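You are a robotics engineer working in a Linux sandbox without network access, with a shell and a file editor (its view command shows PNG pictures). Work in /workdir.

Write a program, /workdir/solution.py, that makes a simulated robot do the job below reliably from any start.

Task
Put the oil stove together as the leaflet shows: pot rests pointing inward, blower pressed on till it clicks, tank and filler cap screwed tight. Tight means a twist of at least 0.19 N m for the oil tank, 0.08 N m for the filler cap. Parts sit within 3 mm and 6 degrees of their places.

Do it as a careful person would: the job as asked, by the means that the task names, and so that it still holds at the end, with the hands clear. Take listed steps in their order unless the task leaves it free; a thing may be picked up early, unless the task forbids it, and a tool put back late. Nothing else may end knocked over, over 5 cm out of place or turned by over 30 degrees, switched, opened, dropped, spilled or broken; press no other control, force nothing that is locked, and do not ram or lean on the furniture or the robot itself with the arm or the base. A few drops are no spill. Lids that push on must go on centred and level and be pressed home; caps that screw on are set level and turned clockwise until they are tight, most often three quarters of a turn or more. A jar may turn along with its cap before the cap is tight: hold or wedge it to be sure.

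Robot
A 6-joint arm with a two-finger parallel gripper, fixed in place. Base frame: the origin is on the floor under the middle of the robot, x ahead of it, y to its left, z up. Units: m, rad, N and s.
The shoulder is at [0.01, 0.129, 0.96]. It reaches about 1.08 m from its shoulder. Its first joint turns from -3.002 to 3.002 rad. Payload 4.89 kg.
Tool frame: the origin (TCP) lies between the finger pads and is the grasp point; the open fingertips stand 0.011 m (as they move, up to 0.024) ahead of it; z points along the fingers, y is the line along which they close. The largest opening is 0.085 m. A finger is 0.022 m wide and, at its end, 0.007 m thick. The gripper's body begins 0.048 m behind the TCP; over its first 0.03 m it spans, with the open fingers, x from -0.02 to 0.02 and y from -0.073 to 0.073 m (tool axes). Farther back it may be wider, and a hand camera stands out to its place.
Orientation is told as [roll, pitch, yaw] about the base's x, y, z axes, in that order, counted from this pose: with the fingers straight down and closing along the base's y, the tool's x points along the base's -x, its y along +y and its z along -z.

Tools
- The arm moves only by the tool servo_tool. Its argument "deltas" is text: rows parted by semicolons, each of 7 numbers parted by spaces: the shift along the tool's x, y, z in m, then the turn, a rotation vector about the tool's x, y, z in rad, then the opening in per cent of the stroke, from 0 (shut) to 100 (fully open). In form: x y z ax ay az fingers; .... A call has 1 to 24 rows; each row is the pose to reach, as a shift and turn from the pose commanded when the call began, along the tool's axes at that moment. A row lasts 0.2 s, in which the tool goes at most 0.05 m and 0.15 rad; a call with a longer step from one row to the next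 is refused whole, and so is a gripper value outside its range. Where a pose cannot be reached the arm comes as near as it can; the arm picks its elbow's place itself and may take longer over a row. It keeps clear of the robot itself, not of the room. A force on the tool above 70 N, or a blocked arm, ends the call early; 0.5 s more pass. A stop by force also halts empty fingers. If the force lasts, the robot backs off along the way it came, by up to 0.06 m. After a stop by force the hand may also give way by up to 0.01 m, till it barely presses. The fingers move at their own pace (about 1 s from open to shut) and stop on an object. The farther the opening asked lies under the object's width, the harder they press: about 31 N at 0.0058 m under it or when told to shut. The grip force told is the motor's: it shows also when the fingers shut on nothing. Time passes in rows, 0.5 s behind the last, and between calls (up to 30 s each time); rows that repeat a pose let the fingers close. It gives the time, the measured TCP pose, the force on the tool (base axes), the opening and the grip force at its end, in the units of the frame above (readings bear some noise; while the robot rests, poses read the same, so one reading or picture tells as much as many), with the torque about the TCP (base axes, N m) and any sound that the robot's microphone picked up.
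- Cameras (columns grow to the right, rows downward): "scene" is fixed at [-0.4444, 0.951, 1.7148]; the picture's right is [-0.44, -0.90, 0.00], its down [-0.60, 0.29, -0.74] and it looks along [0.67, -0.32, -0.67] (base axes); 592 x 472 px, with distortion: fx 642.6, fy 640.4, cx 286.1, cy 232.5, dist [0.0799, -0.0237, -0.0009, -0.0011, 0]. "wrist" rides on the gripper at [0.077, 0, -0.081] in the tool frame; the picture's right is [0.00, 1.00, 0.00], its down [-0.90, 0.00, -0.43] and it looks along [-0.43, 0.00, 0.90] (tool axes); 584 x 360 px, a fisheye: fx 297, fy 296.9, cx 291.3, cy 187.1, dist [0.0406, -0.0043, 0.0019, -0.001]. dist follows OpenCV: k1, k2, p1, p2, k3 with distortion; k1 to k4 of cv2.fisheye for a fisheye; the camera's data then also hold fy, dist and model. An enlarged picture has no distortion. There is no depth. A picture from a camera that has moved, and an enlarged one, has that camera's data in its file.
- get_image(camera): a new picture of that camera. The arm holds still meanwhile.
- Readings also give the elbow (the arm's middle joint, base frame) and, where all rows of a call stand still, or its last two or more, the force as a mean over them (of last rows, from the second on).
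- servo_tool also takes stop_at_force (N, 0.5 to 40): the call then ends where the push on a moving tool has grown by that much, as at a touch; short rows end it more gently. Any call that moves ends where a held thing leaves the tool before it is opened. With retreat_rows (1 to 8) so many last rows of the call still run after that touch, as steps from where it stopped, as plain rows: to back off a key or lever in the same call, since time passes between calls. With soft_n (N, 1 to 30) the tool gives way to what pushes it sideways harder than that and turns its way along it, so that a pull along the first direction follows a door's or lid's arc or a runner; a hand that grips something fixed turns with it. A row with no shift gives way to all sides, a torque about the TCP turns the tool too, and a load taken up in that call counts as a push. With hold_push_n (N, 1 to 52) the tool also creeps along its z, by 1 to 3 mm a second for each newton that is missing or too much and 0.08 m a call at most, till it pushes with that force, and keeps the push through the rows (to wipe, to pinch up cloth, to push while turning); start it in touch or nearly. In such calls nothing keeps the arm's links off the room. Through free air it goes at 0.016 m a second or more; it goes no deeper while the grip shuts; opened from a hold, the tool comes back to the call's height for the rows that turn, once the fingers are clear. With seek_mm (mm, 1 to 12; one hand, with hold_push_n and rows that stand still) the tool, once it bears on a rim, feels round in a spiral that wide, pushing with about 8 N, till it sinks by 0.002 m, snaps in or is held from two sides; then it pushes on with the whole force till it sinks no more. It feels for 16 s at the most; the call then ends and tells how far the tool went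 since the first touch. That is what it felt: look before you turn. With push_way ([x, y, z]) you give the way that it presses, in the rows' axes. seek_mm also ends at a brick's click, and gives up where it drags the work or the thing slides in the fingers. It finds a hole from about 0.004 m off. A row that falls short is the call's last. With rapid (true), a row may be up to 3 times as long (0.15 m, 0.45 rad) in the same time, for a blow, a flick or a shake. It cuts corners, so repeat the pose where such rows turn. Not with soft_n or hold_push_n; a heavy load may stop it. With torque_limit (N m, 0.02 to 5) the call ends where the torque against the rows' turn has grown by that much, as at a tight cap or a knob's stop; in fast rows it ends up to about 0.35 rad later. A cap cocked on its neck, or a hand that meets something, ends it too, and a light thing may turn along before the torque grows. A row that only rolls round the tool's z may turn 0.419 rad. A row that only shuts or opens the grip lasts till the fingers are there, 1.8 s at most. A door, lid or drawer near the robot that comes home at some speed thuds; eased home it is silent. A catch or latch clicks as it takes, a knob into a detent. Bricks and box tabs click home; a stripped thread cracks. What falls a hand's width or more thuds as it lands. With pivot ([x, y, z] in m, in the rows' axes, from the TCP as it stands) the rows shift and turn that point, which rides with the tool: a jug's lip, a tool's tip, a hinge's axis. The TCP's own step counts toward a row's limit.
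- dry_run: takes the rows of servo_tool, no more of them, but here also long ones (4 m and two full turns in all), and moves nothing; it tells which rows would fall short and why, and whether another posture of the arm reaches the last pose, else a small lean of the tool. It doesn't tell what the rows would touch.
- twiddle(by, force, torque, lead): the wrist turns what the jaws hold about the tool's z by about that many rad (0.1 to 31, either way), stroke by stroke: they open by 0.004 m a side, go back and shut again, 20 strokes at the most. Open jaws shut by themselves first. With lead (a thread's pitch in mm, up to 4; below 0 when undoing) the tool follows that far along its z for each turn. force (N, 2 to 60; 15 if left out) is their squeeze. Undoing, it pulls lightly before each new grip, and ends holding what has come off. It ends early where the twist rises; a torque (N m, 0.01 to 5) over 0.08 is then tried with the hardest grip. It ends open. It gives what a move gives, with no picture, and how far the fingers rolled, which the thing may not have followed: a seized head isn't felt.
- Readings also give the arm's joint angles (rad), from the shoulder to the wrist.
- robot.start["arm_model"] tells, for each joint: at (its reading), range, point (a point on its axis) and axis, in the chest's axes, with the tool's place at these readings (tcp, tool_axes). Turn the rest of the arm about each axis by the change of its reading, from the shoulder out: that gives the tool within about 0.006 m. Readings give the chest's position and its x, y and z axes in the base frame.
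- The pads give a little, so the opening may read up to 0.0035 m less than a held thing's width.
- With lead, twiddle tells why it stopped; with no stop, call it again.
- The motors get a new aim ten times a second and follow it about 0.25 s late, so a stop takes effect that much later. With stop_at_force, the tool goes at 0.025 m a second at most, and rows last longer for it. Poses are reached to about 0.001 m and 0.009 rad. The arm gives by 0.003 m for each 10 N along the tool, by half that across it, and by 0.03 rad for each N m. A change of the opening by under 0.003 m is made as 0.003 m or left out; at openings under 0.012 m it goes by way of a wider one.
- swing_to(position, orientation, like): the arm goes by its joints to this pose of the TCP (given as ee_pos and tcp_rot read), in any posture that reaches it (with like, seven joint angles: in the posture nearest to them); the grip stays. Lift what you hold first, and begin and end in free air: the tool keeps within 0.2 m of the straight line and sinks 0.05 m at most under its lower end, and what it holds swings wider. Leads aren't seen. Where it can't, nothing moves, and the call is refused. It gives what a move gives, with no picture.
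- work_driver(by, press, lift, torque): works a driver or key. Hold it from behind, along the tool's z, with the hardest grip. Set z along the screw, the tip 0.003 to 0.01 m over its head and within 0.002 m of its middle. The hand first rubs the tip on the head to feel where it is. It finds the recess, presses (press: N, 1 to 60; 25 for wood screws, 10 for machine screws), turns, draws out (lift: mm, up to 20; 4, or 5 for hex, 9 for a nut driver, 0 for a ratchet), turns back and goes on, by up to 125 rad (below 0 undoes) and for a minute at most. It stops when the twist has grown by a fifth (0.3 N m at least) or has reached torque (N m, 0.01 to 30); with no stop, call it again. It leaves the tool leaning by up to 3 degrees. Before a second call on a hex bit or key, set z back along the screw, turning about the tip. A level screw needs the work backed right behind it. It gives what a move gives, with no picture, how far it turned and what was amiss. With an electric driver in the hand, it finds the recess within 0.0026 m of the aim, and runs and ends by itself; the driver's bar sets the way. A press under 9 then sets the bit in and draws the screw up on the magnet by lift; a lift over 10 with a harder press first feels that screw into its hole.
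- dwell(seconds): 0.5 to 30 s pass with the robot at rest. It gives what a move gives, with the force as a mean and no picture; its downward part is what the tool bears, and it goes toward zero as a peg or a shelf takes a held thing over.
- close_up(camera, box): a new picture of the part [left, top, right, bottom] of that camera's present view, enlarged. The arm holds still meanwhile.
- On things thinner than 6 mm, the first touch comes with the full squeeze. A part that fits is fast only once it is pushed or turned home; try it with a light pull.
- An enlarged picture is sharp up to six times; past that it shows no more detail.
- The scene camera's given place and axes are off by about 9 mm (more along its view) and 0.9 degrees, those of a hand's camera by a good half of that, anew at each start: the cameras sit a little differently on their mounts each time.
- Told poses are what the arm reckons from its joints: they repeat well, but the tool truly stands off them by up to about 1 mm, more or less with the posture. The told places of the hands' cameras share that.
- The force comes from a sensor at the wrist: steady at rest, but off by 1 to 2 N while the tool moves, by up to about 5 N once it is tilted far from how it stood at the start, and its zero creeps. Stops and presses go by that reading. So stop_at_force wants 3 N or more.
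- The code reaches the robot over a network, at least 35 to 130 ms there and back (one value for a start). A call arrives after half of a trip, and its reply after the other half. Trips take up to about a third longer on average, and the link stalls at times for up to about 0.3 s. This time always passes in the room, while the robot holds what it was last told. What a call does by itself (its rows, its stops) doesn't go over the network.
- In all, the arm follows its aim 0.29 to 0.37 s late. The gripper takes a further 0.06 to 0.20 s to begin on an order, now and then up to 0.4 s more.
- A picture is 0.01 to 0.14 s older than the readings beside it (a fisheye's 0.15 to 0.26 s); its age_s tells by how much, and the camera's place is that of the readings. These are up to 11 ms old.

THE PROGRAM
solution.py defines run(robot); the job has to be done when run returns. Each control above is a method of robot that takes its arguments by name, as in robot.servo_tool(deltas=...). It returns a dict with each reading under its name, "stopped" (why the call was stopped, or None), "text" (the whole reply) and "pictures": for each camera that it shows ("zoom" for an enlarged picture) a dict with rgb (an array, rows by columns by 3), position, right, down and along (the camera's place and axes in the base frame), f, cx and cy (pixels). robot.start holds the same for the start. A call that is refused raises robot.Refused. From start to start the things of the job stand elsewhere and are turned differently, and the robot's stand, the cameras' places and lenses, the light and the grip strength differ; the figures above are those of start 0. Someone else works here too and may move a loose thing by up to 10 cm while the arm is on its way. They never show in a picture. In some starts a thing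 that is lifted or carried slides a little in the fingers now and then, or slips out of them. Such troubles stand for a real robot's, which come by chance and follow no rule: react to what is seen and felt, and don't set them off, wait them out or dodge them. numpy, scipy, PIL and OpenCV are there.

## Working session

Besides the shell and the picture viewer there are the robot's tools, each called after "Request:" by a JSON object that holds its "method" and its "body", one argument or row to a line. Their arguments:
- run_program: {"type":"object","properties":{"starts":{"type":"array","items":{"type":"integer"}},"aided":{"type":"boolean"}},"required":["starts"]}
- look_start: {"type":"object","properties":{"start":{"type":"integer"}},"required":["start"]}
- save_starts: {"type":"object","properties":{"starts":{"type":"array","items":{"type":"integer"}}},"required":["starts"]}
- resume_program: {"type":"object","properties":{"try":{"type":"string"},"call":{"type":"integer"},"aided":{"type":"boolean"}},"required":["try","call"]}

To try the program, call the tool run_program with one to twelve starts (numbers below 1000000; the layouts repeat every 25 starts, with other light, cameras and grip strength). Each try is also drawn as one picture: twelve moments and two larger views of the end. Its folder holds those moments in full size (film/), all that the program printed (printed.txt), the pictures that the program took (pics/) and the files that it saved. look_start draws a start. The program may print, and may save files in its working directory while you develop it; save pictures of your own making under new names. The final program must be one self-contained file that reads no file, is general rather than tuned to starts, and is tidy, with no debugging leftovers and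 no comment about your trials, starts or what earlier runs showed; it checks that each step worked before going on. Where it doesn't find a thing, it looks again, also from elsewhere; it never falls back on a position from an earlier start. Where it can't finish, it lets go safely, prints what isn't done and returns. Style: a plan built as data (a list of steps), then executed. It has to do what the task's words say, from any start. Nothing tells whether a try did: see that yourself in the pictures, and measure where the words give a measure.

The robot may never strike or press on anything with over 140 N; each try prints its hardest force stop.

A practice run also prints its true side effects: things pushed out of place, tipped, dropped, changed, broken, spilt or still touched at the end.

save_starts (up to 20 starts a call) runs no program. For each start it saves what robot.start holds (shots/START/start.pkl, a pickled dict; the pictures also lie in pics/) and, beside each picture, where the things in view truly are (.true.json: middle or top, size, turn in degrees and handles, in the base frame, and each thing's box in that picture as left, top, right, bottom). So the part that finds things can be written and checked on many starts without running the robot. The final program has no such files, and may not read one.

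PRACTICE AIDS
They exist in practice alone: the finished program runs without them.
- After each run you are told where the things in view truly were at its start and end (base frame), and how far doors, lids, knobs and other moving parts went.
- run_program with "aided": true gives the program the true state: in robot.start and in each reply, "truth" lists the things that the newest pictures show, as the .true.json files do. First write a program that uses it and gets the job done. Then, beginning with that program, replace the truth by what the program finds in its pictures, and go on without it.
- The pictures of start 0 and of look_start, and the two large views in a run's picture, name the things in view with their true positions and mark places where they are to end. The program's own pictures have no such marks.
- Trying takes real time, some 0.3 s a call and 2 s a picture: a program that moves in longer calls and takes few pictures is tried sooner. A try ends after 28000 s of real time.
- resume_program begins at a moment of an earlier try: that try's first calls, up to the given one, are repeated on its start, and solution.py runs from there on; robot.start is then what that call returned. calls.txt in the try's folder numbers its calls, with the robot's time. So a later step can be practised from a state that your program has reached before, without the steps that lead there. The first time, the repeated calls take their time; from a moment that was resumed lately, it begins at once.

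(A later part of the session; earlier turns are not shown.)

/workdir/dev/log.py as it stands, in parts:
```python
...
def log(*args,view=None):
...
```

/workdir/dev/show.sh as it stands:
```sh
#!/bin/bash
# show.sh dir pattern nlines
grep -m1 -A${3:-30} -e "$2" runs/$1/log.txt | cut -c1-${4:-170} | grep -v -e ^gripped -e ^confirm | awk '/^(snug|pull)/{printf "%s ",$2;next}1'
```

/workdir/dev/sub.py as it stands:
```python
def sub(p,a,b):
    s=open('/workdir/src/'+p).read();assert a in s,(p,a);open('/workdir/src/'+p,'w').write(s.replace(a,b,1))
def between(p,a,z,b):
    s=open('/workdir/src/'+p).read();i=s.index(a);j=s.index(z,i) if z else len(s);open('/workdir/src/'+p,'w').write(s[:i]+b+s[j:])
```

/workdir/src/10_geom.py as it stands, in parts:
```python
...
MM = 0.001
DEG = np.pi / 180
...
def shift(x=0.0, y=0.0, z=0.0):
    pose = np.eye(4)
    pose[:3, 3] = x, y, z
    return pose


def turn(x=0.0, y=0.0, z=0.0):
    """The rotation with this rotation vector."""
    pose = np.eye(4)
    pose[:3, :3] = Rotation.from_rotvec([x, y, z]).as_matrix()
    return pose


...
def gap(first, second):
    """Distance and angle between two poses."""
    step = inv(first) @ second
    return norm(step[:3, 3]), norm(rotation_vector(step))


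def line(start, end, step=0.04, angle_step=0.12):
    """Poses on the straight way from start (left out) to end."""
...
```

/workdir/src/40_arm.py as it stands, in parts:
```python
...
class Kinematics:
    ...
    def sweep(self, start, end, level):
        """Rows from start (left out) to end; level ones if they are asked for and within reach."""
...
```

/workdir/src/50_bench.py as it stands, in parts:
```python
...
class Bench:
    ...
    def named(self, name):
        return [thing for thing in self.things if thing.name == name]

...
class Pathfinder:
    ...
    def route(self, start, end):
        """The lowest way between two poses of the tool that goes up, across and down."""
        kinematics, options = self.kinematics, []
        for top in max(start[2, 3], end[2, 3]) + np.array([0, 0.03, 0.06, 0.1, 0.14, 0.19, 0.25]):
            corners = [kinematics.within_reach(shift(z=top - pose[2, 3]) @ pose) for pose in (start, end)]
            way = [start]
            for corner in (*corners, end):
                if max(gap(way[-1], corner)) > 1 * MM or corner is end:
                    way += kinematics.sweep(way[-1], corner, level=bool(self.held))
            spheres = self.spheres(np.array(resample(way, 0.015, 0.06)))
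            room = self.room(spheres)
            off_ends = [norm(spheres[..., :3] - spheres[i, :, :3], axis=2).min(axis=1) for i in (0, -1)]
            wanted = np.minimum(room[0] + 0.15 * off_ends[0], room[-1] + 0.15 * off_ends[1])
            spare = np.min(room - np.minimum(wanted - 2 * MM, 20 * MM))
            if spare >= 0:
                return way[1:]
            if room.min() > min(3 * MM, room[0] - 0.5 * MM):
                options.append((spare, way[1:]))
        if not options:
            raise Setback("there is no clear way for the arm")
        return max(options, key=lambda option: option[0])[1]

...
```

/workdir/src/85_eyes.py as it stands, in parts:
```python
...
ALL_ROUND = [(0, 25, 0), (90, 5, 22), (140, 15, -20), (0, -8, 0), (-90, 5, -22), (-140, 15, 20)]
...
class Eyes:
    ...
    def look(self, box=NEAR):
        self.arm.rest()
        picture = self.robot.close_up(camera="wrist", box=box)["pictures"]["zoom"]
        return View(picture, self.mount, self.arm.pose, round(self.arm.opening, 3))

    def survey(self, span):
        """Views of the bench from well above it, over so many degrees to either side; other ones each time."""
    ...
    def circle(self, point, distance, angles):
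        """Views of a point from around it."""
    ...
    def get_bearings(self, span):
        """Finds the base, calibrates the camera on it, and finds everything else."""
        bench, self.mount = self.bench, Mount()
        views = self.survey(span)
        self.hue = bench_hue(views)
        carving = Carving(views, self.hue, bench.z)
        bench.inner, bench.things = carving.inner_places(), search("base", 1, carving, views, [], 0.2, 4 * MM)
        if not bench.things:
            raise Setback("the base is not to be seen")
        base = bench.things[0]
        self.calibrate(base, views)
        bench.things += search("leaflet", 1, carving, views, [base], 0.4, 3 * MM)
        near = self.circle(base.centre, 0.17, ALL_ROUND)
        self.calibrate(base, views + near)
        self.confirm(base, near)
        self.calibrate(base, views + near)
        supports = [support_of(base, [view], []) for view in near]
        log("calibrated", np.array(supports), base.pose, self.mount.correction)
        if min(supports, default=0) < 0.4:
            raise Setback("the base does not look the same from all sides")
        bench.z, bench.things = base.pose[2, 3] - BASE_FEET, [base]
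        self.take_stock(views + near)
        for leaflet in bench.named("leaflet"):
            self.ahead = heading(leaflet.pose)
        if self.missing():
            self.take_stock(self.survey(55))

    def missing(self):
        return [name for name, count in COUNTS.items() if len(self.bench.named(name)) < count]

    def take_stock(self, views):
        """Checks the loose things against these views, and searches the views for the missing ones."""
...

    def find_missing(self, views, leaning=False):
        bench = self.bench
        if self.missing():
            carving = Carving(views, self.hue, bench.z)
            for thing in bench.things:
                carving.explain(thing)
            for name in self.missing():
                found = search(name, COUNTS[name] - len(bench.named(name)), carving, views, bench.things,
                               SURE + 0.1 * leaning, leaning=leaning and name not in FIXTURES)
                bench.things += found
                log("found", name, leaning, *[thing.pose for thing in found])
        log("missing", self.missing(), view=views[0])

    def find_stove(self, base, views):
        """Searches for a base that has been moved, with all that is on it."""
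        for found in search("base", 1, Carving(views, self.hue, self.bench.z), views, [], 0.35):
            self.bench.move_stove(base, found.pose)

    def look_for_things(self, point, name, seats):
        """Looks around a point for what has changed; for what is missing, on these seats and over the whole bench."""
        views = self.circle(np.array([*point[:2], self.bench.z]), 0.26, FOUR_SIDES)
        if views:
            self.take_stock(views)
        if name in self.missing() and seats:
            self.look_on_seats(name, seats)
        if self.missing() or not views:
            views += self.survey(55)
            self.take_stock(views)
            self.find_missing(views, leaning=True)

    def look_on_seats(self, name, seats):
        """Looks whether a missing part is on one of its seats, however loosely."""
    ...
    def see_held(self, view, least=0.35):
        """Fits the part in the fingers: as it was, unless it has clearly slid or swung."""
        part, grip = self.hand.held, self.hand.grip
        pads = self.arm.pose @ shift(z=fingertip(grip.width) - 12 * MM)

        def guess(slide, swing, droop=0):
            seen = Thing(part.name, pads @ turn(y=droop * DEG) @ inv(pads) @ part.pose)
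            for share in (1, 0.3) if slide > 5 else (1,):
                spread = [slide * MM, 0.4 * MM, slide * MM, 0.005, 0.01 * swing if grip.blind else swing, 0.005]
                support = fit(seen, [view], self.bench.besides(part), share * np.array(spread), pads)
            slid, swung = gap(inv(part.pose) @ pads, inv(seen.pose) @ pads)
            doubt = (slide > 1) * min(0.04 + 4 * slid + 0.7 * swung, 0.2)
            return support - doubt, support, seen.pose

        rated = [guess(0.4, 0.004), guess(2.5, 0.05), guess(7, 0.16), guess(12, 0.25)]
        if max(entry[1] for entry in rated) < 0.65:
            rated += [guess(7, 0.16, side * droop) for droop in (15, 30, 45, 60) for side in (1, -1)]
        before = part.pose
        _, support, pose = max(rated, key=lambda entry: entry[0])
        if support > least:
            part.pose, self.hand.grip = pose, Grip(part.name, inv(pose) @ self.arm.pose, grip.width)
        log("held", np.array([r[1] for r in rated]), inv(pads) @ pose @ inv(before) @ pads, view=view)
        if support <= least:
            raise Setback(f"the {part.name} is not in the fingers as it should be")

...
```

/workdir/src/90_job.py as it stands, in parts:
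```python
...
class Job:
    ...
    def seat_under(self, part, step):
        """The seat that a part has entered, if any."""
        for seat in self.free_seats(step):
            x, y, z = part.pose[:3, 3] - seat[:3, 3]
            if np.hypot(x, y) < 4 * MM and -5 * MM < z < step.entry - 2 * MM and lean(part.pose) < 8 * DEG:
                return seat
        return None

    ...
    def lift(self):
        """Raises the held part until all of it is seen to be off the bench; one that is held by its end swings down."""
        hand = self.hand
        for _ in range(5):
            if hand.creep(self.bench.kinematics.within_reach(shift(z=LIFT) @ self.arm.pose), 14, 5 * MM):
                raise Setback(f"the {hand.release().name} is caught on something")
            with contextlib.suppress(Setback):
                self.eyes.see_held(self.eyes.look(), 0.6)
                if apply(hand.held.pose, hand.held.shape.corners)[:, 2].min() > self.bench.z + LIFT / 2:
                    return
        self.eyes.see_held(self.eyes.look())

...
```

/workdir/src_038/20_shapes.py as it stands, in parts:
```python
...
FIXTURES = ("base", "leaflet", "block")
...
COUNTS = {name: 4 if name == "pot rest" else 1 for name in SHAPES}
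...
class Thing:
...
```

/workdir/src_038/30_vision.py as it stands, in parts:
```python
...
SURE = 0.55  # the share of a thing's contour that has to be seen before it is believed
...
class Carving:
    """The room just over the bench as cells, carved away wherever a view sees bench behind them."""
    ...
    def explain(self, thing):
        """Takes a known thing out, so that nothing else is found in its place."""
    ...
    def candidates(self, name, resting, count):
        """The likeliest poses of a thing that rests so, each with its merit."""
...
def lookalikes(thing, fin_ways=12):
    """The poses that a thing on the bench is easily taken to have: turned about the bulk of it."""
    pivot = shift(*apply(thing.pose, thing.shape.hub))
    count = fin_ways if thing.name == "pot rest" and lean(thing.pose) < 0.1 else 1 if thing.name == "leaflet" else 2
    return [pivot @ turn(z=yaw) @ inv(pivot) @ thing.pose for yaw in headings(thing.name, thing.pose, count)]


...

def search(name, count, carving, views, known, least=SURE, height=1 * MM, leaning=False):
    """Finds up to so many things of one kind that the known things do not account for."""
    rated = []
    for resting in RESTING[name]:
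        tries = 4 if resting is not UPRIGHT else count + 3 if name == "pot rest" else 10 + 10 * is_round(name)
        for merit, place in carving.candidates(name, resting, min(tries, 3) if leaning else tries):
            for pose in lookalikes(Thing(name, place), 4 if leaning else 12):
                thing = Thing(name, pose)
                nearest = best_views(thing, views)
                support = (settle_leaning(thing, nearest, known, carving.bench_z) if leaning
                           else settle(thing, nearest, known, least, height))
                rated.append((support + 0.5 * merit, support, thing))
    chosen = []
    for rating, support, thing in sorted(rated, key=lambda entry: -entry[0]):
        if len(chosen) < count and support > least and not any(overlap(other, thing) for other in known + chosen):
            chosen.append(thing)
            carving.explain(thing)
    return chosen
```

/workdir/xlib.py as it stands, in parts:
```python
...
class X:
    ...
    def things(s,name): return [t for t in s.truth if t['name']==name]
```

```bash
cd /workdir; cat > /tmp/p10.py <<'EOF'
from sub import *
sub('50_bench.py','''            way = [start]
            for corner in (*corners, end):
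                if max(gap(way[-1], corner)) > 1 * MM or corner is end:
                    way += kinematics.sweep(way[-1], corner, level=bool(self.held))
''','''            way = [start, *line(start, corners[0]), *kinematics.sweep(*corners, level=bool(self.held)),
                   *line(corners[1], end)]
            way = [start, *(pose for before, pose in zip(way, way[1:-1]) if max(gap(before, pose)) > 1 * MM), end]
''')
sub('30_vision.py','height=1 * MM, leaning=False):\n    """Finds up to','height=1 * MM, leaning=False, breadth=1):\n    """Finds up to')
sub('30_vision.py','''        for merit, place in carving.candidates(name, resting, min(tries, 3) if leaning else tries):
            for pose in lookalikes(Thing(name, place), 4 if leaning else 12):''','''        for merit, place in carving.candidates(name, resting, min(tries, 3) if leaning else tries * breadth):
            for pose in lookalikes(Thing(name, place), 4 if leaning or breadth > 1 else 12):''')
between('85_eyes.py','    def find_missing(','    def find_stove(','''    def unexplained(self, views):
        """What these views show on the bench besides the known things."""
        carving = Carving(views, self.hue, self.bench.z)
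        for thing in self.bench.things:
            carving.explain(thing)
        return carving

    def find_missing(self, views, leaning=False):
        bench = self.bench
        if self.missing() and views:
            carving = self.unexplained(views)
            for name in self.missing():
                found = search(name, COUNTS[name] - len(bench.named(name)), carving, views, bench.things,
                               SURE + 0.1 * leaning, leaning=leaning and name not in FIXTURES)
                bench.things += found
                log("found", name, leaning, *[thing.pose for thing in found])
            log("missing", self.missing(), view=views[0])

    def follow_hints(self, views):
        """Looks closely at whatever faintly resembles a missing part in these views."""
        for name in [name for name in self.missing() if name not in FIXTURES]:
            for hint in search(name, 4, self.unexplained(views), views, self.bench.things, 0.28, breadth=5):
                if name in self.missing():
                    log("hint", name, hint.pose)
                    self.find_missing(self.circle(hint.centre, 0.2, ALL_ROUND))

''')
sub('85_eyes.py','''            self.take_stock(self.survey(55))
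''','''            views += self.survey(55)
            self.take_stock(views)
            self.follow_hints(views)
''')
sub('85_eyes.py','''            self.find_missing(views, leaning=True)
''','''            self.find_missing(views, leaning=True)
            self.follow_hints(views)
''')
sub('85_eyes.py','''        def guess(slide, swing, droop=0):
            seen = Thing(part.name, pads @ turn(y=droop * DEG) @ inv(pads) @ part.pose)
''','''        def guess(slide, swing, sink=0, droop=0):
            down = pads[2, :3] * -sink * MM
            seen = Thing(part.name, pads @ shift(down[0], 0, down[2]) @ turn(y=droop * DEG) @ inv(pads) @ part.pose)
''')
sub('85_eyes.py','''guess(12, 0.25)]
        if max(entry[1] for entry in rated) < 0.65:
            rated += [guess(7, 0.16, side * droop) for droop in (15, 30, 45, 60) for side in (1, -1)]
''','''guess(12, 0.25), guess(7, 0.1, 20)]
        if max(entry[1] for entry in rated) < 0.65:
            rated += [guess(7, 0.16, sink, droop) for sink in (0, 15, 32) for droop in range(-60, 61, 15)]
''')
sub('90_job.py','''        hand = self.hand
        if hand.held and self.seat_under(''','''        hand = self.hand
        if hand.held:
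            with contextlib.suppress(Setback):
                self.eyes.see_held(self.eyes.look(), 0.6)
        if hand.held and self.seat_under(''')
EOF
PYTHONPATH=dev python /tmp/p10.py; ./mk.sh dev/log.py
for d in runs/039_* runs/041_* runs/043_*; do grep -h "left the tool" $d/trace.txt | sed -E 's/<[^>]*> //; s/deg \[.*stopped in/ /; s/: the held.*//' | cut -c1-100 | sed "s|^|${d#runs/} $(grep -m1 -o 'the [a-z ]* slipped' $d/log.txt) |"; done
```

```text
039_start100 the tank slipped : 543.9 travel set_down 43  err [-0.198 13.2 10.3] 28.6  row 12
039_start101 the tank slipped : 676.8 travel carry_over 44  err [-337 224 -73.7] 80.7  row 14
039_start98 the blower slipped : 468.7 travel carry_over 86  err [-80.2 17.4 -10.4] 5.6  row 9
039_start99 the pot rest slipped : 339.8 travel carry_over 44  err [108 -190 -73.6] 49.8  row 21
041_start105 the tank slipped : 504.5 creep lift 6 {'stop_at_force': 14} err [0.2 -0.8 0.9] 0.4  row 6
041_start105 the tank slipped : 505.4 withdraw let_go 2  err [0.0464 0.742 0.0854] 0.4  row 2
041_start106 the sleeve slipped : 207.4 travel carry_over 26  err [-141 292 -85.6] 14.1  row 5
041_start108 the pot rest slipped : 384.8 travel carry_over 17  err [20.4 -102 -65.8] 10.7  row 8
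043_start113 the sleeve slipped : 218.0 travel carry_over 27  err [-21.2 251 -47.7] 14.1  row 11
043_start116 the pot rest slipped : 426.6 travel set_down 24  err [70.9 129 14.1] 6.2  row 16
043_start132 the riser slipped : 128.0 travel carry_over 32  err [388 136 -14.6] 29.8  row 5
```

```bash
cd /workdir; (for r in "0 1 2 3 4 5 6 7 8 9 10 11" "12 13 14 15 16 17 18 19 20 21 22 23 24"; do OMP_NUM_THREADS=1 python tp.py $r > "/tmp/tp_${r%% *}.txt" 2>&1 & done; wait); cat /tmp/tp_0.txt /tmp/tp_12.txt | grep -c True;  cat /tmp/tp_0.txt /tmp/tp_12.txt | grep -v -E '^[0-9]+ True' ; grep -e OUT -e NOTIP /tmp/tp_0.txt /tmp/tp_12.txt
```

```text
25
```

Request:
{"method": "run_program", "body": {
  "starts": [117,118,119,120,121,122,135,136]
}}

```text
start 117: the program ran to its end; ended at 848 s after 453 calls; force stops 0; side effects: none; picture: runs/044_start117/film.png
truly, at the start (base frame, m): stove base middle [0.548, -0.341, 0.791], turned -170.0 degrees; air riser middle [0.972, -0.167, 0.775], turned 171.0 degrees; brass burner head middle [0.876, -0.043, 0.753], turned -43.0 degrees; flame sleeve middle [0.863, -0.219, 0.794], turned 75.0 degrees; pot rest middle [0.402, -0.441, 0.774], turned 84.0 degrees; pot rest middle [0.271, -0.653, 0.795], turned 96.0 degrees; pot rest middle [0.452, -0.793, 0.795], turned 125.0 degrees; pot rest middle [0.685, -0.578, 0.795], turned -23.0 degrees; battery blower middle [0.81, 0.049, 0.767], turned -165.0 degrees; oil tank middle [0.733, -0.066, 0.768], turned -71.0 degrees; filler cap middle [0.245, -0.484, 0.747], turned -63.0 degrees
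truly, at the end (base frame, m): stove base middle [0.547, -0.339, 0.791], turned -171.0 degrees; brass burner head middle [0.548, -0.339, 0.842], turned -77.0 degrees; flame sleeve middle [0.547, -0.338, 0.826], turned -23.0 degrees; pot rest middle [0.486, -0.349, 0.852], turned -170.0 degrees; pot rest middle [0.537, -0.277, 0.852], turned 99.0 degrees; pot rest middle [0.5, -0.817, 0.752], turned 121.0 degrees; pot rest middle [0.557, -0.4, 0.852], turned -81.0 degrees; battery blower middle [0.81, 0.049, 0.767], turned -165.0 degrees; oil tank middle [0.733, -0.066, 0.768], turned -71.0 degrees; filler cap middle [0.245, -0.484, 0.747], turned -63.0 degrees
flame sleeve into the bowl: the sleeve slipped out of the fingers
pot rest 1 into a socket, fin inward: the pot rest slipped out of the fingers
pot rest 3 into a socket, fin inward: the pot rest is caught on something
pot rest 3 into a socket, fin inward: the pot rest is caught on something
pot rest 3 into a socket, fin inward: the pot rest is not as it was
pot rest 4 into a socket, fin inward: the arm cannot get at the pot rest
pot rest 4 into a socket, fin inward: the arm cannot get at the pot rest
pot rest 4 into a socket, fin inward: the arm cannot get at the pot rest
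pot rest 4 into a socket, fin inward: the arm cannot get at the pot rest
pot rest 4 into a socket, fin inward: the arm cannot get at the pot rest
pot rest 4 into a socket, fin inward: the arm cannot get at the pot rest
pot rest 4 into a socket, fin inward: the arm cannot get at the pot rest
pot rest 4 into a socket, fin inward: the arm cannot get at the pot rest
Not done: pot rest 4 into a socket, fin inward; blower pressed onto the spigot; oil tank screwed onto the valve; filler cap screwed onto the tank

start 118: the program ran to its end; ended at 1046 s after 559 calls; force stops 0; side effects: none; picture: runs/044_start118/film.png
truly, at the start (base frame, m): stove base middle [0.658, 0.487, 0.791], turned 46.0 degrees; air riser middle [0.347, 0.861, 0.775], turned 77.0 degrees; brass burner head middle [0.378, 0.65, 0.753], turned 128.0 degrees; flame sleeve middle [0.563, 0.752, 0.794], turned -10.0 degrees; pot rest middle [0.783, 0.391, 0.795], turned -147.0 degrees; pot rest middle [0.673, 0.239, 0.795], turned 90.0 degrees; pot rest middle [0.904, 0.208, 0.795], turned -128.0 degrees; pot rest middle [0.808, 0.238, 0.795], turned -110.0 degrees; battery blower middle [0.237, 0.794, 0.767], turned 33.0 degrees; oil tank middle [0.408, 0.534, 0.768], turned -67.0 degrees; filler cap middle [0.708, 0.303, 0.747], turned 131.0 degrees
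truly, at the end (base frame, m): stove base middle [0.658, 0.487, 0.791], turned 46.0 degrees; air riser middle [0.658, 0.487, 0.807], turned 139.0 degrees; brass burner head middle [0.658, 0.487, 0.842], turned 114.0 degrees; flame sleeve middle [0.658, 0.487, 0.826], turned -42.0 degrees; pot rest middle [0.613, 0.53, 0.852], turned 136.0 degrees; pot rest middle [0.702, 0.444, 0.852], turned -44.0 degrees; pot rest middle [0.615, 0.443, 0.852], turned -134.0 degrees; pot rest middle [0.701, 0.532, 0.852], turned 46.0 degrees; battery blower middle [0.543, 0.369, 0.813], turned -163.0 degrees; oil tank middle [0.772, 0.606, 0.882], turned -135.0 degrees; filler cap middle [0.772, 0.606, 0.926], turned 45.0 degrees
air riser onto the peg: the riser slipped out of the fingers
oil tank screwed onto the valve: the tank does not lie right between the fingers
The stove is put together.

start 119: the program ran to its end; ended at 890 s after 435 calls; force stops 0; side effects: none; picture: runs/044_start119/film.png
truly, at the start (base frame, m): stove base middle [0.627, 0.452, 0.791], turned 45.0 degrees; air riser middle [0.351, 0.602, 0.775], turned 41.0 degrees; brass burner head middle [0.41, 0.477, 0.753], turned 107.0 degrees; flame sleeve middle [0.397, 0.726, 0.794], turned -19.0 degrees; pot rest middle [0.845, 0.375, 0.795], turned -88.0 degrees; pot rest middle [0.839, 0.071, 0.795], turned 160.0 degrees; pot rest middle [0.632, 0.215, 0.795], turned 176.0 degrees; pot rest middle [1.008, 0.298, 0.795], turned -12.0 degrees; battery blower middle [0.182, 0.609, 0.767], turned -21.0 degrees; oil tank middle [0.466, 0.556, 0.768], turned -40.0 degrees; filler cap middle [0.734, 0.286, 0.747], turned -92.0 degrees
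truly, at the end (base frame, m): stove base middle [0.627, 0.452, 0.791], turned 45.0 degrees; air riser middle [0.628, 0.451, 0.807], turned 20.0 degrees; brass burner head middle [0.627, 0.451, 0.842], turned 92.0 degrees; flame sleeve middle [0.628, 0.451, 0.826], turned -51.0 degrees; pot rest middle [0.583, 0.408, 0.852], turned -134.0 degrees; pot rest middle [0.583, 0.496, 0.852], turned 135.0 degrees; pot rest middle [0.672, 0.408, 0.852], turned -45.0 degrees; pot rest middle [0.671, 0.496, 0.852], turned 45.0 degrees; battery blower middle [0.511, 0.334, 0.813], turned -149.0 degrees; oil tank middle [0.744, 0.569, 0.882], turned -77.0 degrees; filler cap middle [0.744, 0.569, 0.926], turned -162.0 degrees
The stove is put together.

start 120: the program ran to its end; ended at 825 s after 399 calls; force stops 0; side effects: none; picture: runs/044_start120/film.png
truly, at the start (base frame, m): stove base middle [0.474, 0.448, 0.791], turned 30.0 degrees; air riser middle [0.011, 0.74, 0.775], turned 137.0 degrees; brass burner head middle [0.193, 0.692, 0.753], turned 16.0 degrees; flame sleeve middle [0.308, 0.837, 0.794], turned 77.0 degrees; pot rest middle [0.791, 0.425, 0.795], turned 85.0 degrees; pot rest middle [0.695, 0.378, 0.795], turned 45.0 degrees; pot rest middle [0.676, 0.157, 0.795], turned -24.0 degrees; pot rest middle [0.811, 0.211, 0.795], turned -16.0 degrees; battery blower middle [0.287, 0.64, 0.767], turned 88.0 degrees; oil tank middle [0.173, 0.541, 0.768], turned -142.0 degrees; filler cap middle [0.543, 0.23, 0.747], turned -67.0 degrees
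truly, at the end (base frame, m): stove base middle [0.474, 0.448, 0.791], turned 30.0 degrees; air riser middle [0.474, 0.448, 0.807], turned 87.0 degrees; brass burner head middle [0.474, 0.448, 0.842], turned -47.0 degrees; flame sleeve middle [0.473, 0.449, 0.826], turned 55.0 degrees; pot rest middle [0.528, 0.479, 0.852], turned 30.0 degrees; pot rest middle [0.442, 0.502, 0.852], turned 120.0 degrees; pot rest middle [0.505, 0.394, 0.852], turned -60.0 degrees; pot rest middle [0.421, 0.417, 0.852], turned -150.0 degrees; battery blower middle [0.332, 0.365, 0.813], turned -179.0 degrees; oil tank middle [0.616, 0.532, 0.882], turned -15.0 degrees; filler cap middle [0.616, 0.532, 0.926], turned -82.0 degrees
burner head into the riser: the head is not as it was
The stove is put together.

start 121: the program ran to its end; ended at 843 s after 406 calls; force stops 0; side effects: none; picture: runs/044_start121/film.png
truly, at the start (base frame, m): stove base middle [0.597, 0.547, 0.791], turned -43.0 degrees; air riser middle [0.303, 0.619, 0.775], turned 10.0 degrees; brass burner head middle [0.557, 0.83, 0.753], turned 57.0 degrees; flame sleeve middle [0.392, 0.78, 0.794], turned -126.0 degrees; pot rest middle [0.673, 0.224, 0.795], turned -24.0 degrees; pot rest middle [0.912, 0.25, 0.795], turned -142.0 degrees; pot rest middle [0.783, 0.139, 0.795], turned 57.0 degrees; pot rest middle [0.754, 0.638, 0.795], turned 16.0 degrees; battery blower middle [0.415, 0.442, 0.767], turned 43.0 degrees; oil tank middle [0.197, 0.766, 0.768], turned -101.0 degrees; filler cap middle [0.578, 0.336, 0.747], turned -64.0 degrees
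truly, at the end (base frame, m): stove base middle [0.596, 0.547, 0.791], turned -43.0 degrees; air riser middle [0.596, 0.547, 0.807], turned -21.0 degrees; brass burner head middle [0.596, 0.547, 0.842], turned 45.0 degrees; flame sleeve middle [0.597, 0.547, 0.826], turned -156.0 degrees; pot rest middle [0.551, 0.589, 0.852], turned 137.0 degrees; pot rest middle [0.554, 0.502, 0.852], turned -132.0 degrees; pot rest middle [0.642, 0.505, 0.852], turned -43.0 degrees; pot rest middle [0.639, 0.592, 0.852], turned 47.0 degrees; battery blower middle [0.475, 0.659, 0.813], turned -117.0 degrees; oil tank middle [0.718, 0.435, 0.882], turned 120.0 degrees; filler cap middle [0.718, 0.435, 0.926], turned -86.0 degrees
The stove is put together.

start 122: the program ran to its end; ended at 1007 s after 474 calls; force stops 0; side effects: none; picture: runs/044_start122/film.png
truly, at the start (base frame, m): stove base middle [0.525, 0.539, 0.791], turned -45.0 degrees; air riser middle [0.597, 0.758, 0.775], turned 153.0 degrees; brass burner head middle [0.204, 0.681, 0.753], turned 146.0 degrees; flame sleeve middle [0.5, 0.945, 0.794], turned -101.0 degrees; pot rest middle [0.73, 0.588, 0.795], turned 42.0 degrees; pot rest middle [0.804, 0.217, 0.795], turned 106.0 degrees; pot rest middle [0.495, 0.339, 0.795], turned -37.0 degrees; pot rest middle [0.785, 0.537, 0.795], turned -167.0 degrees; battery blower middle [0.348, 0.725, 0.767], turned -102.0 degrees; oil tank middle [0.202, 0.812, 0.768], turned -40.0 degrees; filler cap middle [0.661, 0.326, 0.747], turned -147.0 degrees
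truly, at the end (base frame, m): stove base middle [0.525, 0.539, 0.791], turned -45.0 degrees; air riser middle [0.524, 0.539, 0.807], turned 153.0 degrees; brass burner head middle [0.524, 0.539, 0.842], turned 128.0 degrees; flame sleeve middle [0.526, 0.539, 0.826], turned -145.0 degrees; pot rest middle [0.568, 0.583, 0.852], turned 45.0 degrees; pot rest middle [0.481, 0.583, 0.852], turned 135.0 degrees; pot rest middle [0.569, 0.494, 0.852], turned -45.0 degrees; pot rest middle [0.481, 0.495, 0.852], turned -135.0 degrees; battery blower middle [0.408, 0.655, 0.813], turned -165.0 degrees; oil tank middle [0.642, 0.422, 0.882], turned 6.0 degrees; filler cap middle [0.642, 0.422, 0.926], turned -138.0 degrees
pot rest 3 into a socket, fin inward: the pot rest slipped out of the fingers
pot rest 3 into a socket, fin inward: the pot rest slipped out of the fingers
The stove is put together.

start 135: the program ran to its end; ended at 850 s after 385 calls; force stops 0; side effects: none; picture: runs/044_start135/film.png
truly, at the start (base frame, m): stove base middle [0.709, -0.165, 0.791], turned -134.0 degrees; air riser middle [0.815, 0.071, 0.775], turned -118.0 degrees; brass burner head middle [0.926, -0.043, 0.753], turned -156.0 degrees; flame sleeve middle [0.996, 0.024, 0.794], turned 138.0 degrees; pot rest middle [0.527, -0.072, 0.795], turned -88.0 degrees; pot rest middle [0.419, -0.23, 0.795], turned 30.0 degrees; pot rest middle [0.672, -0.547, 0.795], turned -83.0 degrees; pot rest middle [0.285, -0.4, 0.795], turned -103.0 degrees; battery blower middle [0.927, 0.172, 0.767], turned 76.0 degrees; oil tank middle [0.671, 0.07, 0.768], turned -161.0 degrees; filler cap middle [0.536, -0.353, 0.747], turned 120.0 degrees; pot rest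 block middle [0.451, -0.394, 0.758], turned -45.0 degrees
truly, at the end (base frame, m): stove base middle [0.709, -0.165, 0.791], turned -134.0 degrees; air riser middle [0.709, -0.165, 0.807], turned -138.0 degrees; brass burner head middle [0.709, -0.165, 0.842], turned -180.0 degrees; flame sleeve middle [0.708, -0.164, 0.826], turned 52.0 degrees; pot rest middle [0.664, -0.122, 0.852], turned 137.0 degrees; pot rest middle [0.666, -0.21, 0.852], turned -134.0 degrees; pot rest middle [0.754, -0.208, 0.852], turned -44.0 degrees; pot rest middle [0.751, -0.12, 0.852], turned 46.0 degrees; battery blower middle [0.823, -0.045, 0.813], turned 151.0 degrees; oil tank middle [0.595, -0.284, 0.882], turned -69.0 degrees; filler cap middle [0.595, -0.284, 0.926], turned 134.0 degrees
The stove is put together.

start 136: the program ran to its end; ended at 839 s after 410 calls; force stops 0; side effects: none; picture: runs/044_start136/film.png
truly, at the start (base frame, m): stove base middle [0.681, 0.567, 0.791], turned -44.0 degrees; air riser middle [0.437, 0.742, 0.775], turned -95.0 degrees; brass burner head middle [0.353, 0.744, 0.753], turned -122.0 degrees; flame sleeve middle [0.499, 0.81, 0.794], turned 123.0 degrees; pot rest middle [0.849, 0.17, 0.795], turned 97.0 degrees; pot rest middle [0.663, 0.331, 0.795], turned 6.0 degrees; pot rest middle [0.705, 0.273, 0.795], turned 56.0 degrees; pot rest middle [0.959, 0.562, 0.795], turned 65.0 degrees; battery blower middle [0.503, 0.501, 0.767], turned 142.0 degrees; oil tank middle [0.343, 0.628, 0.768], turned -144.0 degrees; filler cap middle [0.908, 0.259, 0.747], turned -95.0 degrees
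truly, at the end (base frame, m): stove base middle [0.681, 0.567, 0.791], turned -44.0 degrees; air riser middle [0.681, 0.567, 0.807], turned -119.0 degrees; brass burner head middle [0.68, 0.567, 0.842], turned -149.0 degrees; flame sleeve middle [0.681, 0.567, 0.826], turned 67.0 degrees; pot rest middle [0.638, 0.522, 0.852], turned -134.0 degrees; pot rest middle [0.636, 0.611, 0.852], turned 137.0 degrees; pot rest middle [0.726, 0.525, 0.852], turned -44.0 degrees; pot rest middle [0.724, 0.612, 0.852], turned 47.0 degrees; battery blower middle [0.562, 0.682, 0.813], turned -149.0 degrees; oil tank middle [0.8, 0.453, 0.882], turned 13.0 degrees; filler cap middle [0.8, 0.453, 0.926], turned -109.0 degrees
The stove is put together.
```

```bash
cd /workdir; dev/show.sh 044_start117 '== pot rest 1' 75 165 | grep -v -e ^carrier -e ^seated -e ^inserted
```

```text
== pot rest 1 into a socket, fin inward : 284.5
move True <439.8 -775.6 739.2 mm -0.0 -0.0 -55.3 deg> <0.0 0.0 93.6 mm 0.0 180.0 0.0 deg> <532.4 -258.6 796.5 mm -0.0 -0.0 -79.8 deg>
loose 0.8634 1 <-0.1 0.1 -0.3 mm 0.0 0.0 0.1 deg> #29
held [0.887 0.909 0.92 0.918 0.405] <-0.0 -0.4 -0.7 mm -0.3 0.2 -0.1 deg> #30
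lost <483.4 -725.1 808.1 mm -0.1 -0.5 -58.6 deg> stopped in row 6: the held thing left the tool; the commanded pose is now the measured one 0.0149 
!! pot rest 1 into a socket, fin inward: the pot rest slipped out of the fingers
found pot rest False <469.1 -767.6 747.4 mm 32.6 58.1 -52.2 deg>
missing [] #31
move True <705.7 -586.6 739.3 mm 0.1 -0.0 156.7 deg> <0.0 0.0 93.6 mm 180.0 -0.0 0.0 deg> <562.3 -423.9 796.5 mm -0.0 0.0 100.2 deg>
loose 0.8697 1 <-0.0 0.2 -0.3 mm -0.0 0.0 0.0 deg> #32
held [0.935 0.935 0.925 0.936 0.527] <0.6 -0.4 -0.0 mm -0.3 0.1 -0.1 deg> #33
held [0.937 0.947 0.948 0.943 0.438] <0.1 0.1 -0.3 mm -0.1 0.1 -0.0 deg> #34
held [0.954 0.953 0.951 0.951 0.482] <0.1 -0.2 0.2 mm 0.1 -0.1 -0.0 deg> #36
== pot rest 2 into a socket, fin inward : 374.3
move True <269.0 -631.8 739.7 mm -0.0 0.0 -83.6 deg> <0.0 0.0 93.6 mm 0.0 180.0 0.0 deg> <532.3 -258.8 796.0 mm -0.0 -0.1 -79.8 deg>
loose 0.8813 1 <-0.2 -0.1 -0.4 mm 0.0 -0.0 -0.1 deg> #40
held [0.884 0.894 0.888 0.884 0.41] <-0.3 -0.6 -0.5 mm 0.0 0.0 -0.0 deg> #41
held [0.923 0.903 0.909 0.905 0.467] <0.5 0.4 -0.4 mm 0.2 -0.1 -0.2 deg> #42
held [0.908 0.906 0.901 0.901 0.465] <0.4 -0.1 -0.2 mm 0.1 -0.2 -0.1 deg> #44
== pot rest 3 into a socket, fin inward : 418.1
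move False <385.2 -493.8 752.5 mm -81.9 -60.2 -81.9 deg> <17.6 0.0 62.0 mm -0.0 -90.0 -0.0 deg> <518.6 -509.2 752.0 mm 2.5 -90.0 2.5 deg>
loose 0.7369 1 <0.4 0.2 -0.0 mm 0.1 -0.0 0.0 deg> #48
!! pot rest 3 into a socket, fin inward: the pot rest is caught on something
gone pot rest #49
found pot rest False <384.2 -494.7 751.6 mm -82.0 -60.1 -82.0 deg>
missing [] #50
move False <384.2 -494.7 751.6 mm -82.0 -60.1 -82.0 deg> <17.6 0.0 62.0 mm -0.0 -90.0 -0.0 deg> <518.6 -509.2 752.0 mm 2.5 -90.0 2.5 deg>
loose 0.6445 1 <0.4 0.5 -0.1 mm 0.1 0.0 0.0 deg> #51
!! pot rest 3 into a socket, fin inward: the pot rest is caught on something
move False <384.0 -495.5 758.2 mm -82.1 -59.8 -81.4 deg> <17.6 0.0 62.0 mm -0.0 -90.0 -0.0 deg> <518.6 -509.2 752.0 mm 2.5 -90.0 2.5 deg>
loose 0.4897 1 <-0.3 -0.9 3.3 mm 0.0 0.0 0.0 deg> #52
!! pot rest 3 into a socket, fin inward: the pot rest is not as it was
found pot rest False <383.2 -495.0 751.7 mm -82.0 -60.1 -82.0 deg>
missing [] #53
move False <383.2 -495.0 751.7 mm -82.0 -60.1 -82.0 deg> <17.6 0.0 62.0 mm -0.0 -90.0 -0.0 deg> <477.5 -535.7 752.0 mm -40.6 -83.2 -40.6 deg>
loose 0.6469 1 <0.2 0.3 0.3 mm 0.3 -0.0 0.0 deg> #54
held [0.767 0.761 0.763 0.765 0.426] <-0.3 0.3 0.2 mm -0.3 -0.2 -0.1 deg> #55
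held [0.909 0.906 0.896 0.903 0.293] <-0.2 -0.7 0.1 mm 0.2 0.1 0.1 deg> #56
put down 0.0003948 [-0.4 -0.6 -1.9]
loose 0.7815 1 <0.0 -0.1 -0.1 mm -0.3 -0.0 -0.0 deg> #57
move False <477.5 -535.8 752.0 mm -40.9 -83.1 -40.9 deg> <53.5 0.0 109.0 mm -0.0 -120.0 -0.0 deg> <463.7 -492.3 739.6 mm -0.0 -0.0 -120.0 deg>
loose 0.8296 1 <-0.2 -0.1 -0.3 mm 0.1 -0.0 0.0 deg> #58
held [0.861 0.855 0.857 0.858 0.859] <-0.3 0.1 -0.3 mm 0.1 0.1 -0.0 deg> #59
tipping <410.7 -450.3 830.1 mm 67.1 136.7 -18.2 deg> 40
held [0.72 0.878 0.864 0.878 0.868] <-0.5 -0.2 0.4 mm -0.3 -3.0 -0.4 deg> #60
put down -0.0004818 [-0.1 0 1.4]
loose 0.8738 1 <-0.1 -0.5 -0.6 mm 0.0 -0.0 0.1 deg> #61
move True <463.3 -491.9 739.0 mm -0.0 -0.0 -119.9 deg> <0.0 0.0 93.6 mm 0.0 180.0 0.0 deg> <464.3 -352.5 796.1 mm -0.1 -0.0 9.4 deg>
```

```bash
cd /workdir; dev/show.sh 044_start118 '== oil tank' 70 150 | grep -v -e ^carrier -e ^seated | head -40; grep -B14 -m1 "does not lie right" runs/043_start116/log.txt | cut -c1-150
```

```text
== oil tank screwed onto the valve : 546.5
move True <389.4 576.7 767.2 mm 60.5 70.0 -40.3 deg> <-6.2 0.0 74.8 mm 0.0 150.0 0.0 deg> <772.2 605.4 834.6 mm -0.1 0.0 106.0 deg>
loose 0.8861 1 <-0.2 -0.1 -0.3 mm 0.3 -0.0 0.0 deg> #69
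held [0.229 0.318 0.969 0.416 0.972] <-16.0 -1.0 9.1 mm 1.1 -6.0 -0.4 deg> #70
held [0.0662 0.943 1 0.996 0.995] <1.2 0.5 4.1 mm 0.1 -16.0 -0.1 deg> #71
held [0.976 0.984 0.98 0.984 0.98] <0.0 0.5 0.3 mm 0.0 -0.2 -0.1 deg> #72
replanned True <-21.4 -0.3 81.9 mm 0.1 172.2 2.1 deg> <772.2 605.4 834.6 mm -0.1 -0.0 61.0 deg>
tipping <418.5 509.4 840.1 mm -61.7 -111.7 -54.3 deg> 57
held [0.915 0.94 0.944 0.948 0.359] <0.5 -0.1 0.8 mm 0.2 -0.9 -0.1 deg> #73
held [0.898 0.908 0.915 0.912 0.463] <0.5 -0.1 -0.0 mm -0.0 -0.3 -0.0 deg> #75
inserted <0.6 -0.2 4.4 mm 0.0 -0.2 0.2 deg> [-0.5 -0.1 -2.4]
wring 1.047 <772.7 605.4 838.2 mm -0.1 -0.2 0.9 deg> [0.3 0.1 -0.1] [0.05 0.1 0.04] 
0.6 -2.36 -5.07 again <-0.3 -0.2 -0.2 mm 0.4 -0.0 0.3 deg>
!! oil tank screwed onto the valve: the tank does not lie right between the fingers
move True <772.2 605.5 834.6 mm -0.1 0.0 76.0 deg> <-0.3 0.0 57.4 mm 0.0 170.0 0.0 deg> <772.2 605.5 834.1 mm -0.1 0.0 76.0 deg>
loose 0.7762 1 <0.9 -0.4 3.1 mm -0.0 0.0 -0.1 deg> #77
wring 1.047 <773.2 606.1 837.8 mm -0.2 0.1 16.0 deg> [1 -0.8 3.4] [-0.01 0.15 0.06] 
3.53 0.37 -2.68 -5.08 again <-0.6 -0.0 0.2 mm 0.2 -0.3 -0.3 deg>
wring 1.047 <773.7 606.0 833.8 mm -0.1 0.1 16.0 deg> [1.9 -3.3 2.8] [-0.06 0.11 0.06] 
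again <0.3 -0.8 -0.4 mm 0.2 -0.2 0.1 deg>
wring 1.047 <773.3 606.2 834.0 mm 0.2 -0.1 16.1 deg> [0.2 -0.3 3.8] [-0.06 0.1 0.06] 
again <1.1 0.1 -0.2 mm -0.0 -0.3 0.1 deg>
wring 1.047 <772.5 605.6 834.2 mm -0.2 -0.0 16.2 deg> [2 -2.3 4.2] [0.01 0.16 0.05] 
again <-0.1 -0.2 -0.1 mm -0.4 -0.3 0.1 deg>
wring 1.047 <773.3 606.4 834.0 mm 0.2 -0.1 15.8 deg> [-0.3 -3.6 2.7] [0.09 0.03 0.05] 
again <0.4 -0.9 0.5 mm -0.4 0.1 0.2 deg>
wring 1.047 <773.0 606.4 833.7 mm 0.3 -0.0 16.0 deg> [0.2 -0.9 4] [0.01 0.02 0.07] 
again <-0.1 -0.1 0.2 mm -0.1 0.2 -0.2 deg>
wring 1.047 <773.1 606.1 834.0 mm -0.2 0.5 16.2 deg> [1.6 -3.4 3.3] [-0.04 0.05 0.04] 
again <0.2 -0.2 -0.2 mm 0.3 -0.1 -0.3 deg>
wring 1.047 <772.8 605.7 833.9 mm -0.4 0.3 16.0 deg> [1.3 -1.9 3] [-0.03 0.12 0.07] 
again <-0.1 -0.1 -0.1 mm 0.1 -0.1 0.1 deg>
wring 1.047 <772.8 606.2 834.4 mm -0.0 0.3 16.1 deg> [0.9 -1.7 3.3] [0 0.09 0.04] 
again <-0.6 0.2 -0.0 mm -0.0 0.1 0.1 deg>
wring 1.047 <773.7 606.4 833.5 mm 0.2 -0.5 16.0 deg> [4.9 -2.6 4.5] [0 0.06 0.05] 
again <-0.2 0.4 0.5 mm 0.3 -0.0 -0.5 deg>
wring 1.047 <773.6 606.1 833.6 mm -0.7 0.3 16.4 deg> [1 -3.5 4.8] [0.05 -0.01 0.06] 
again <-0.0 0.6 0.1 mm 0.1 0.1 0.1 deg>
wring 1.047 <773.0 606.0 834.1 mm -0.3 0.6 16.1 deg> [1.2 -2.4 3.3] [-0.07 0.1 0.03] 
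again <-0.1 0.3 -0.1 mm 0.2 -0.2 -0.3 deg>
gripped 0.056 0.056
held [0.942 0.942 0.95 0.95] <0.3 -0.3 0.1 mm 0.1 0.1 -0.0 deg> #84
tipping <240.8 556.5 797.8 mm 112.9 -83.6 78.0 deg> 85
held [0.975 0.983 0.975 0.975] <0.8 -0.2 0.6 mm 0.0 0.0 0.0 deg> #85
carrier [0.754 0.757 0.758] 186 <-0.0 -0.2 0.6 mm 0.0 -0.0 -0.0 deg> #86
held [0.959 0.958 0.957 0.957] <0.1 0.8 0.0 mm -0.0 0.1 0.0 deg> #87
carrier [0.781 0.809 0.8] 166 <0.5 -0.3 -0.0 mm 0.0 0.0 0.0 deg> #88
inserted <0.3 1.2 5.1 mm 0.0 -0.2 -0.3 deg> [1.8 0.5 -1.6]
wring 2.094 <648.3 353.7 838.7 mm 0.1 -0.1 44.8 deg> [-0.8 -0.1 2.8] [0.09 0.07 0.02] 
pull 1.26 0
pull -1.95 0.0001
pull -5.68 0.0001
again <-0.8 0.2 -0.3 mm 0.3 -0.2 0.1 deg>
gripped 0.0592 0.056
!! oil tank screwed onto the valve: the tank does not lie right between the fingers
```

```bash
cd /workdir && ls && wc -l src/*.py dev/*.py && cat mk.sh && cat dev/log.py
```

```text
base_fit.pkl
dev
grip.pkl
load.py
m2.py
m3.py
m4.py
meas.pkl
meas.py
mk.sh
mont.py
o1.txt
o2.txt
pics
runs
shots
solution.py
src
src_030
src_034
src_038
src_old
start0
t.py
t10.py
t11.py
t12.py
t13.py
t14.py
t15.py
t16.py
t17.py
t18.py
t2.py
t20.py
t21.py
t22.py
t23.py
t3.py
t4.py
t5.py
t6.py
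t7.py
t8.py
t9.py
tp.py
tp_a.txt
tp_b.txt
tq.py
tq_a.txt
tq_b.txt
tr.py
ts.py
v
xlib.py
    95 src/10_geom.py
   236 src/20_shapes.py
   404 src/30_vision.py
   150 src/40_arm.py
   153 src/50_bench.py
   181 src/60_grasps.py
    38 src/70_plan.py
   169 src/80_hand.py
   244 src/85_eyes.py
   308 src/90_job.py
    21 dev/bench.py
    17 dev/capfit.py
    26 dev/collect.py
    15 dev/e.py
     9 dev/e1.py
    18 dev/e2.py
     9 dev/e3.py
    19 dev/e4.py
    13 dev/e5.py
     9 dev/e6.py
    11 dev/e7.py
     6 dev/e8.py
    19 dev/held.py
    51 dev/log.py
    19 dev/rv.py
    28 dev/stress.py
     4 dev/sub.py
    17 dev/x_body.py
    49 dev/x_drop.py
  2338 total
#!/bin/bash
# usage: mk.sh [extra files]
cd /workdir; cat src/*.py "$@" > solution.py; python -c "import ast;ast.parse(open('solution.py').read())"


import pickle, time, sys
_saved=set();_n=[0];JOB=[None];_t0=time.time();_F=open('log.txt','w')
def _fmt(a):
    if isinstance(a,np.ndarray):
        if a.shape==(4,4): return '<%s mm %s deg>'%(' '.join('%.1f'%x for x in a[:3,3]*1000),' '.join('%.1f'%x for x in rotation_vector(a)/DEG))
        return '['+' '.join('%.3g'%x for x in a.ravel())+']'
    if isinstance(a,(float,np.floating)): return '%.4g'%a
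    return str(a)
_print=print
def print(*a):
    _print(*a);_print('!!',*a,file=_F,flush=True)
def log(*args,view=None):
    tag=''
    if view is not None:
        _n[0]+=1;tag=' #%d'%_n[0]
        im=view.rgb[...,::-1].copy();things=JOB[0].bench.things
        for t in things:
            tr=Tracing(t,view,[o for o in things if o is not t],400)
            if len(tr.points)<3: continue
            tr.update(np.eye(4));off,st=tr.match(2.)
            for p,o,s in zip(tr.pixels,off,st): cv2.circle(im,tuple(np.round(p*16).astype(int)),14,(0,255,0) if abs(o)<1.5 and s>.2 else (0,0,255),-1,cv2.LINE_AA,4)
        cv2.imwrite('o%03d.jpg'%_n[0],im)
    _print(' '.join(_fmt(a) for a in args)+tag,file=_F,flush=True)
def save(job,name):
    h=job.hand;g=h.grip
    if name in _saved: return
    _saved.add(name)
    pickle.dump(dict(things=[(t.name,t.pose,PLAN.index(t.step) if t.step else None,t.seat) for t in job.bench.things],z=job.bench.z,inner=job.bench.inner,hue=job.eyes.hue,ahead=job.eyes.ahead,mount=job.eyes.mount.correction,held=job.bench.things.index(h.held) if h.held else None,grip=g and (g.tool,g.width),g=job.arm.grip,start={k:v for k,v in job.arm.robot.start.items()}),open(name,'wb'))
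def restore(robot,name):
    S=pickle.load(open(name,'rb'));robot.start=S['start'];job=Job(robot);JOB[0]=job
    job.bench.things=[Thing(t[0],t[1],None if t[2] is None else PLAN[t[2]],*t[3:]) for t in S['things']]
    job.bench.z,job.bench.inner,job.eyes.hue,job.eyes.mount.correction=S['z'],S['inner'],S['hue'],S['mount']
    job.eyes.ahead=S.get('ahead',job.eyes.ahead)
    job.arm.grip=S['g'];job.arm.rest()
    if S['held'] is not None: h=job.hand;h.held=job.bench.things[S['held']];h.grip=Grip(h.held.name,*S['grip'][:2])
    return job
def tail(job):
    return ' | '.join(l for l in job.arm.text.split('\n') if not l.startswith(('clock','ee_pos','tcp_rot','ft_force','wrist_torque','opening','grasp_force','joint','elbow','chest','mean force')))[:260]
def tru(robot,*names):
    r=robot.get_image(camera='scene')
    log('   truth',[(t['name'],t['centre'],t['yaw'],t['tilt']) for t in r.get('truth',[]) if any(n in t['name'] for n in names)])
def clock(job):
    return job.arm.text.split('clock')[1].split('\n')[0]
_T=open('trace.txt','w');_follow=Arm.follow
def _traced(self,poses,**o):
    r=_follow(self,poses,**o);e=poses[-1]
    _print(self.text.split('clock')[1].split('\n')[0],sys._getframe(2).f_code.co_name,sys._getframe(3).f_code.co_name,len(poses),{k:v for k,v in o.items() if k!='push_way'} or '',_fmt(self.pose),'err',_fmt((self.pose[:3,3]-e[:3,3])*1000),'%.1fdeg'%(gap(self.pose,e)[1]/DEG),_fmt(self.force),_fmt(self.torque),self.opening,' | '.join(l for l in self.text.split('\n') if not l.startswith(('clock','ee_pos','tcp_rot','ft_force','wrist_torque','opening','grasp_force','joint','elbow','chest','mean force')))[:260],file=_T,flush=True)
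    return r
Arm.follow=_traced
```

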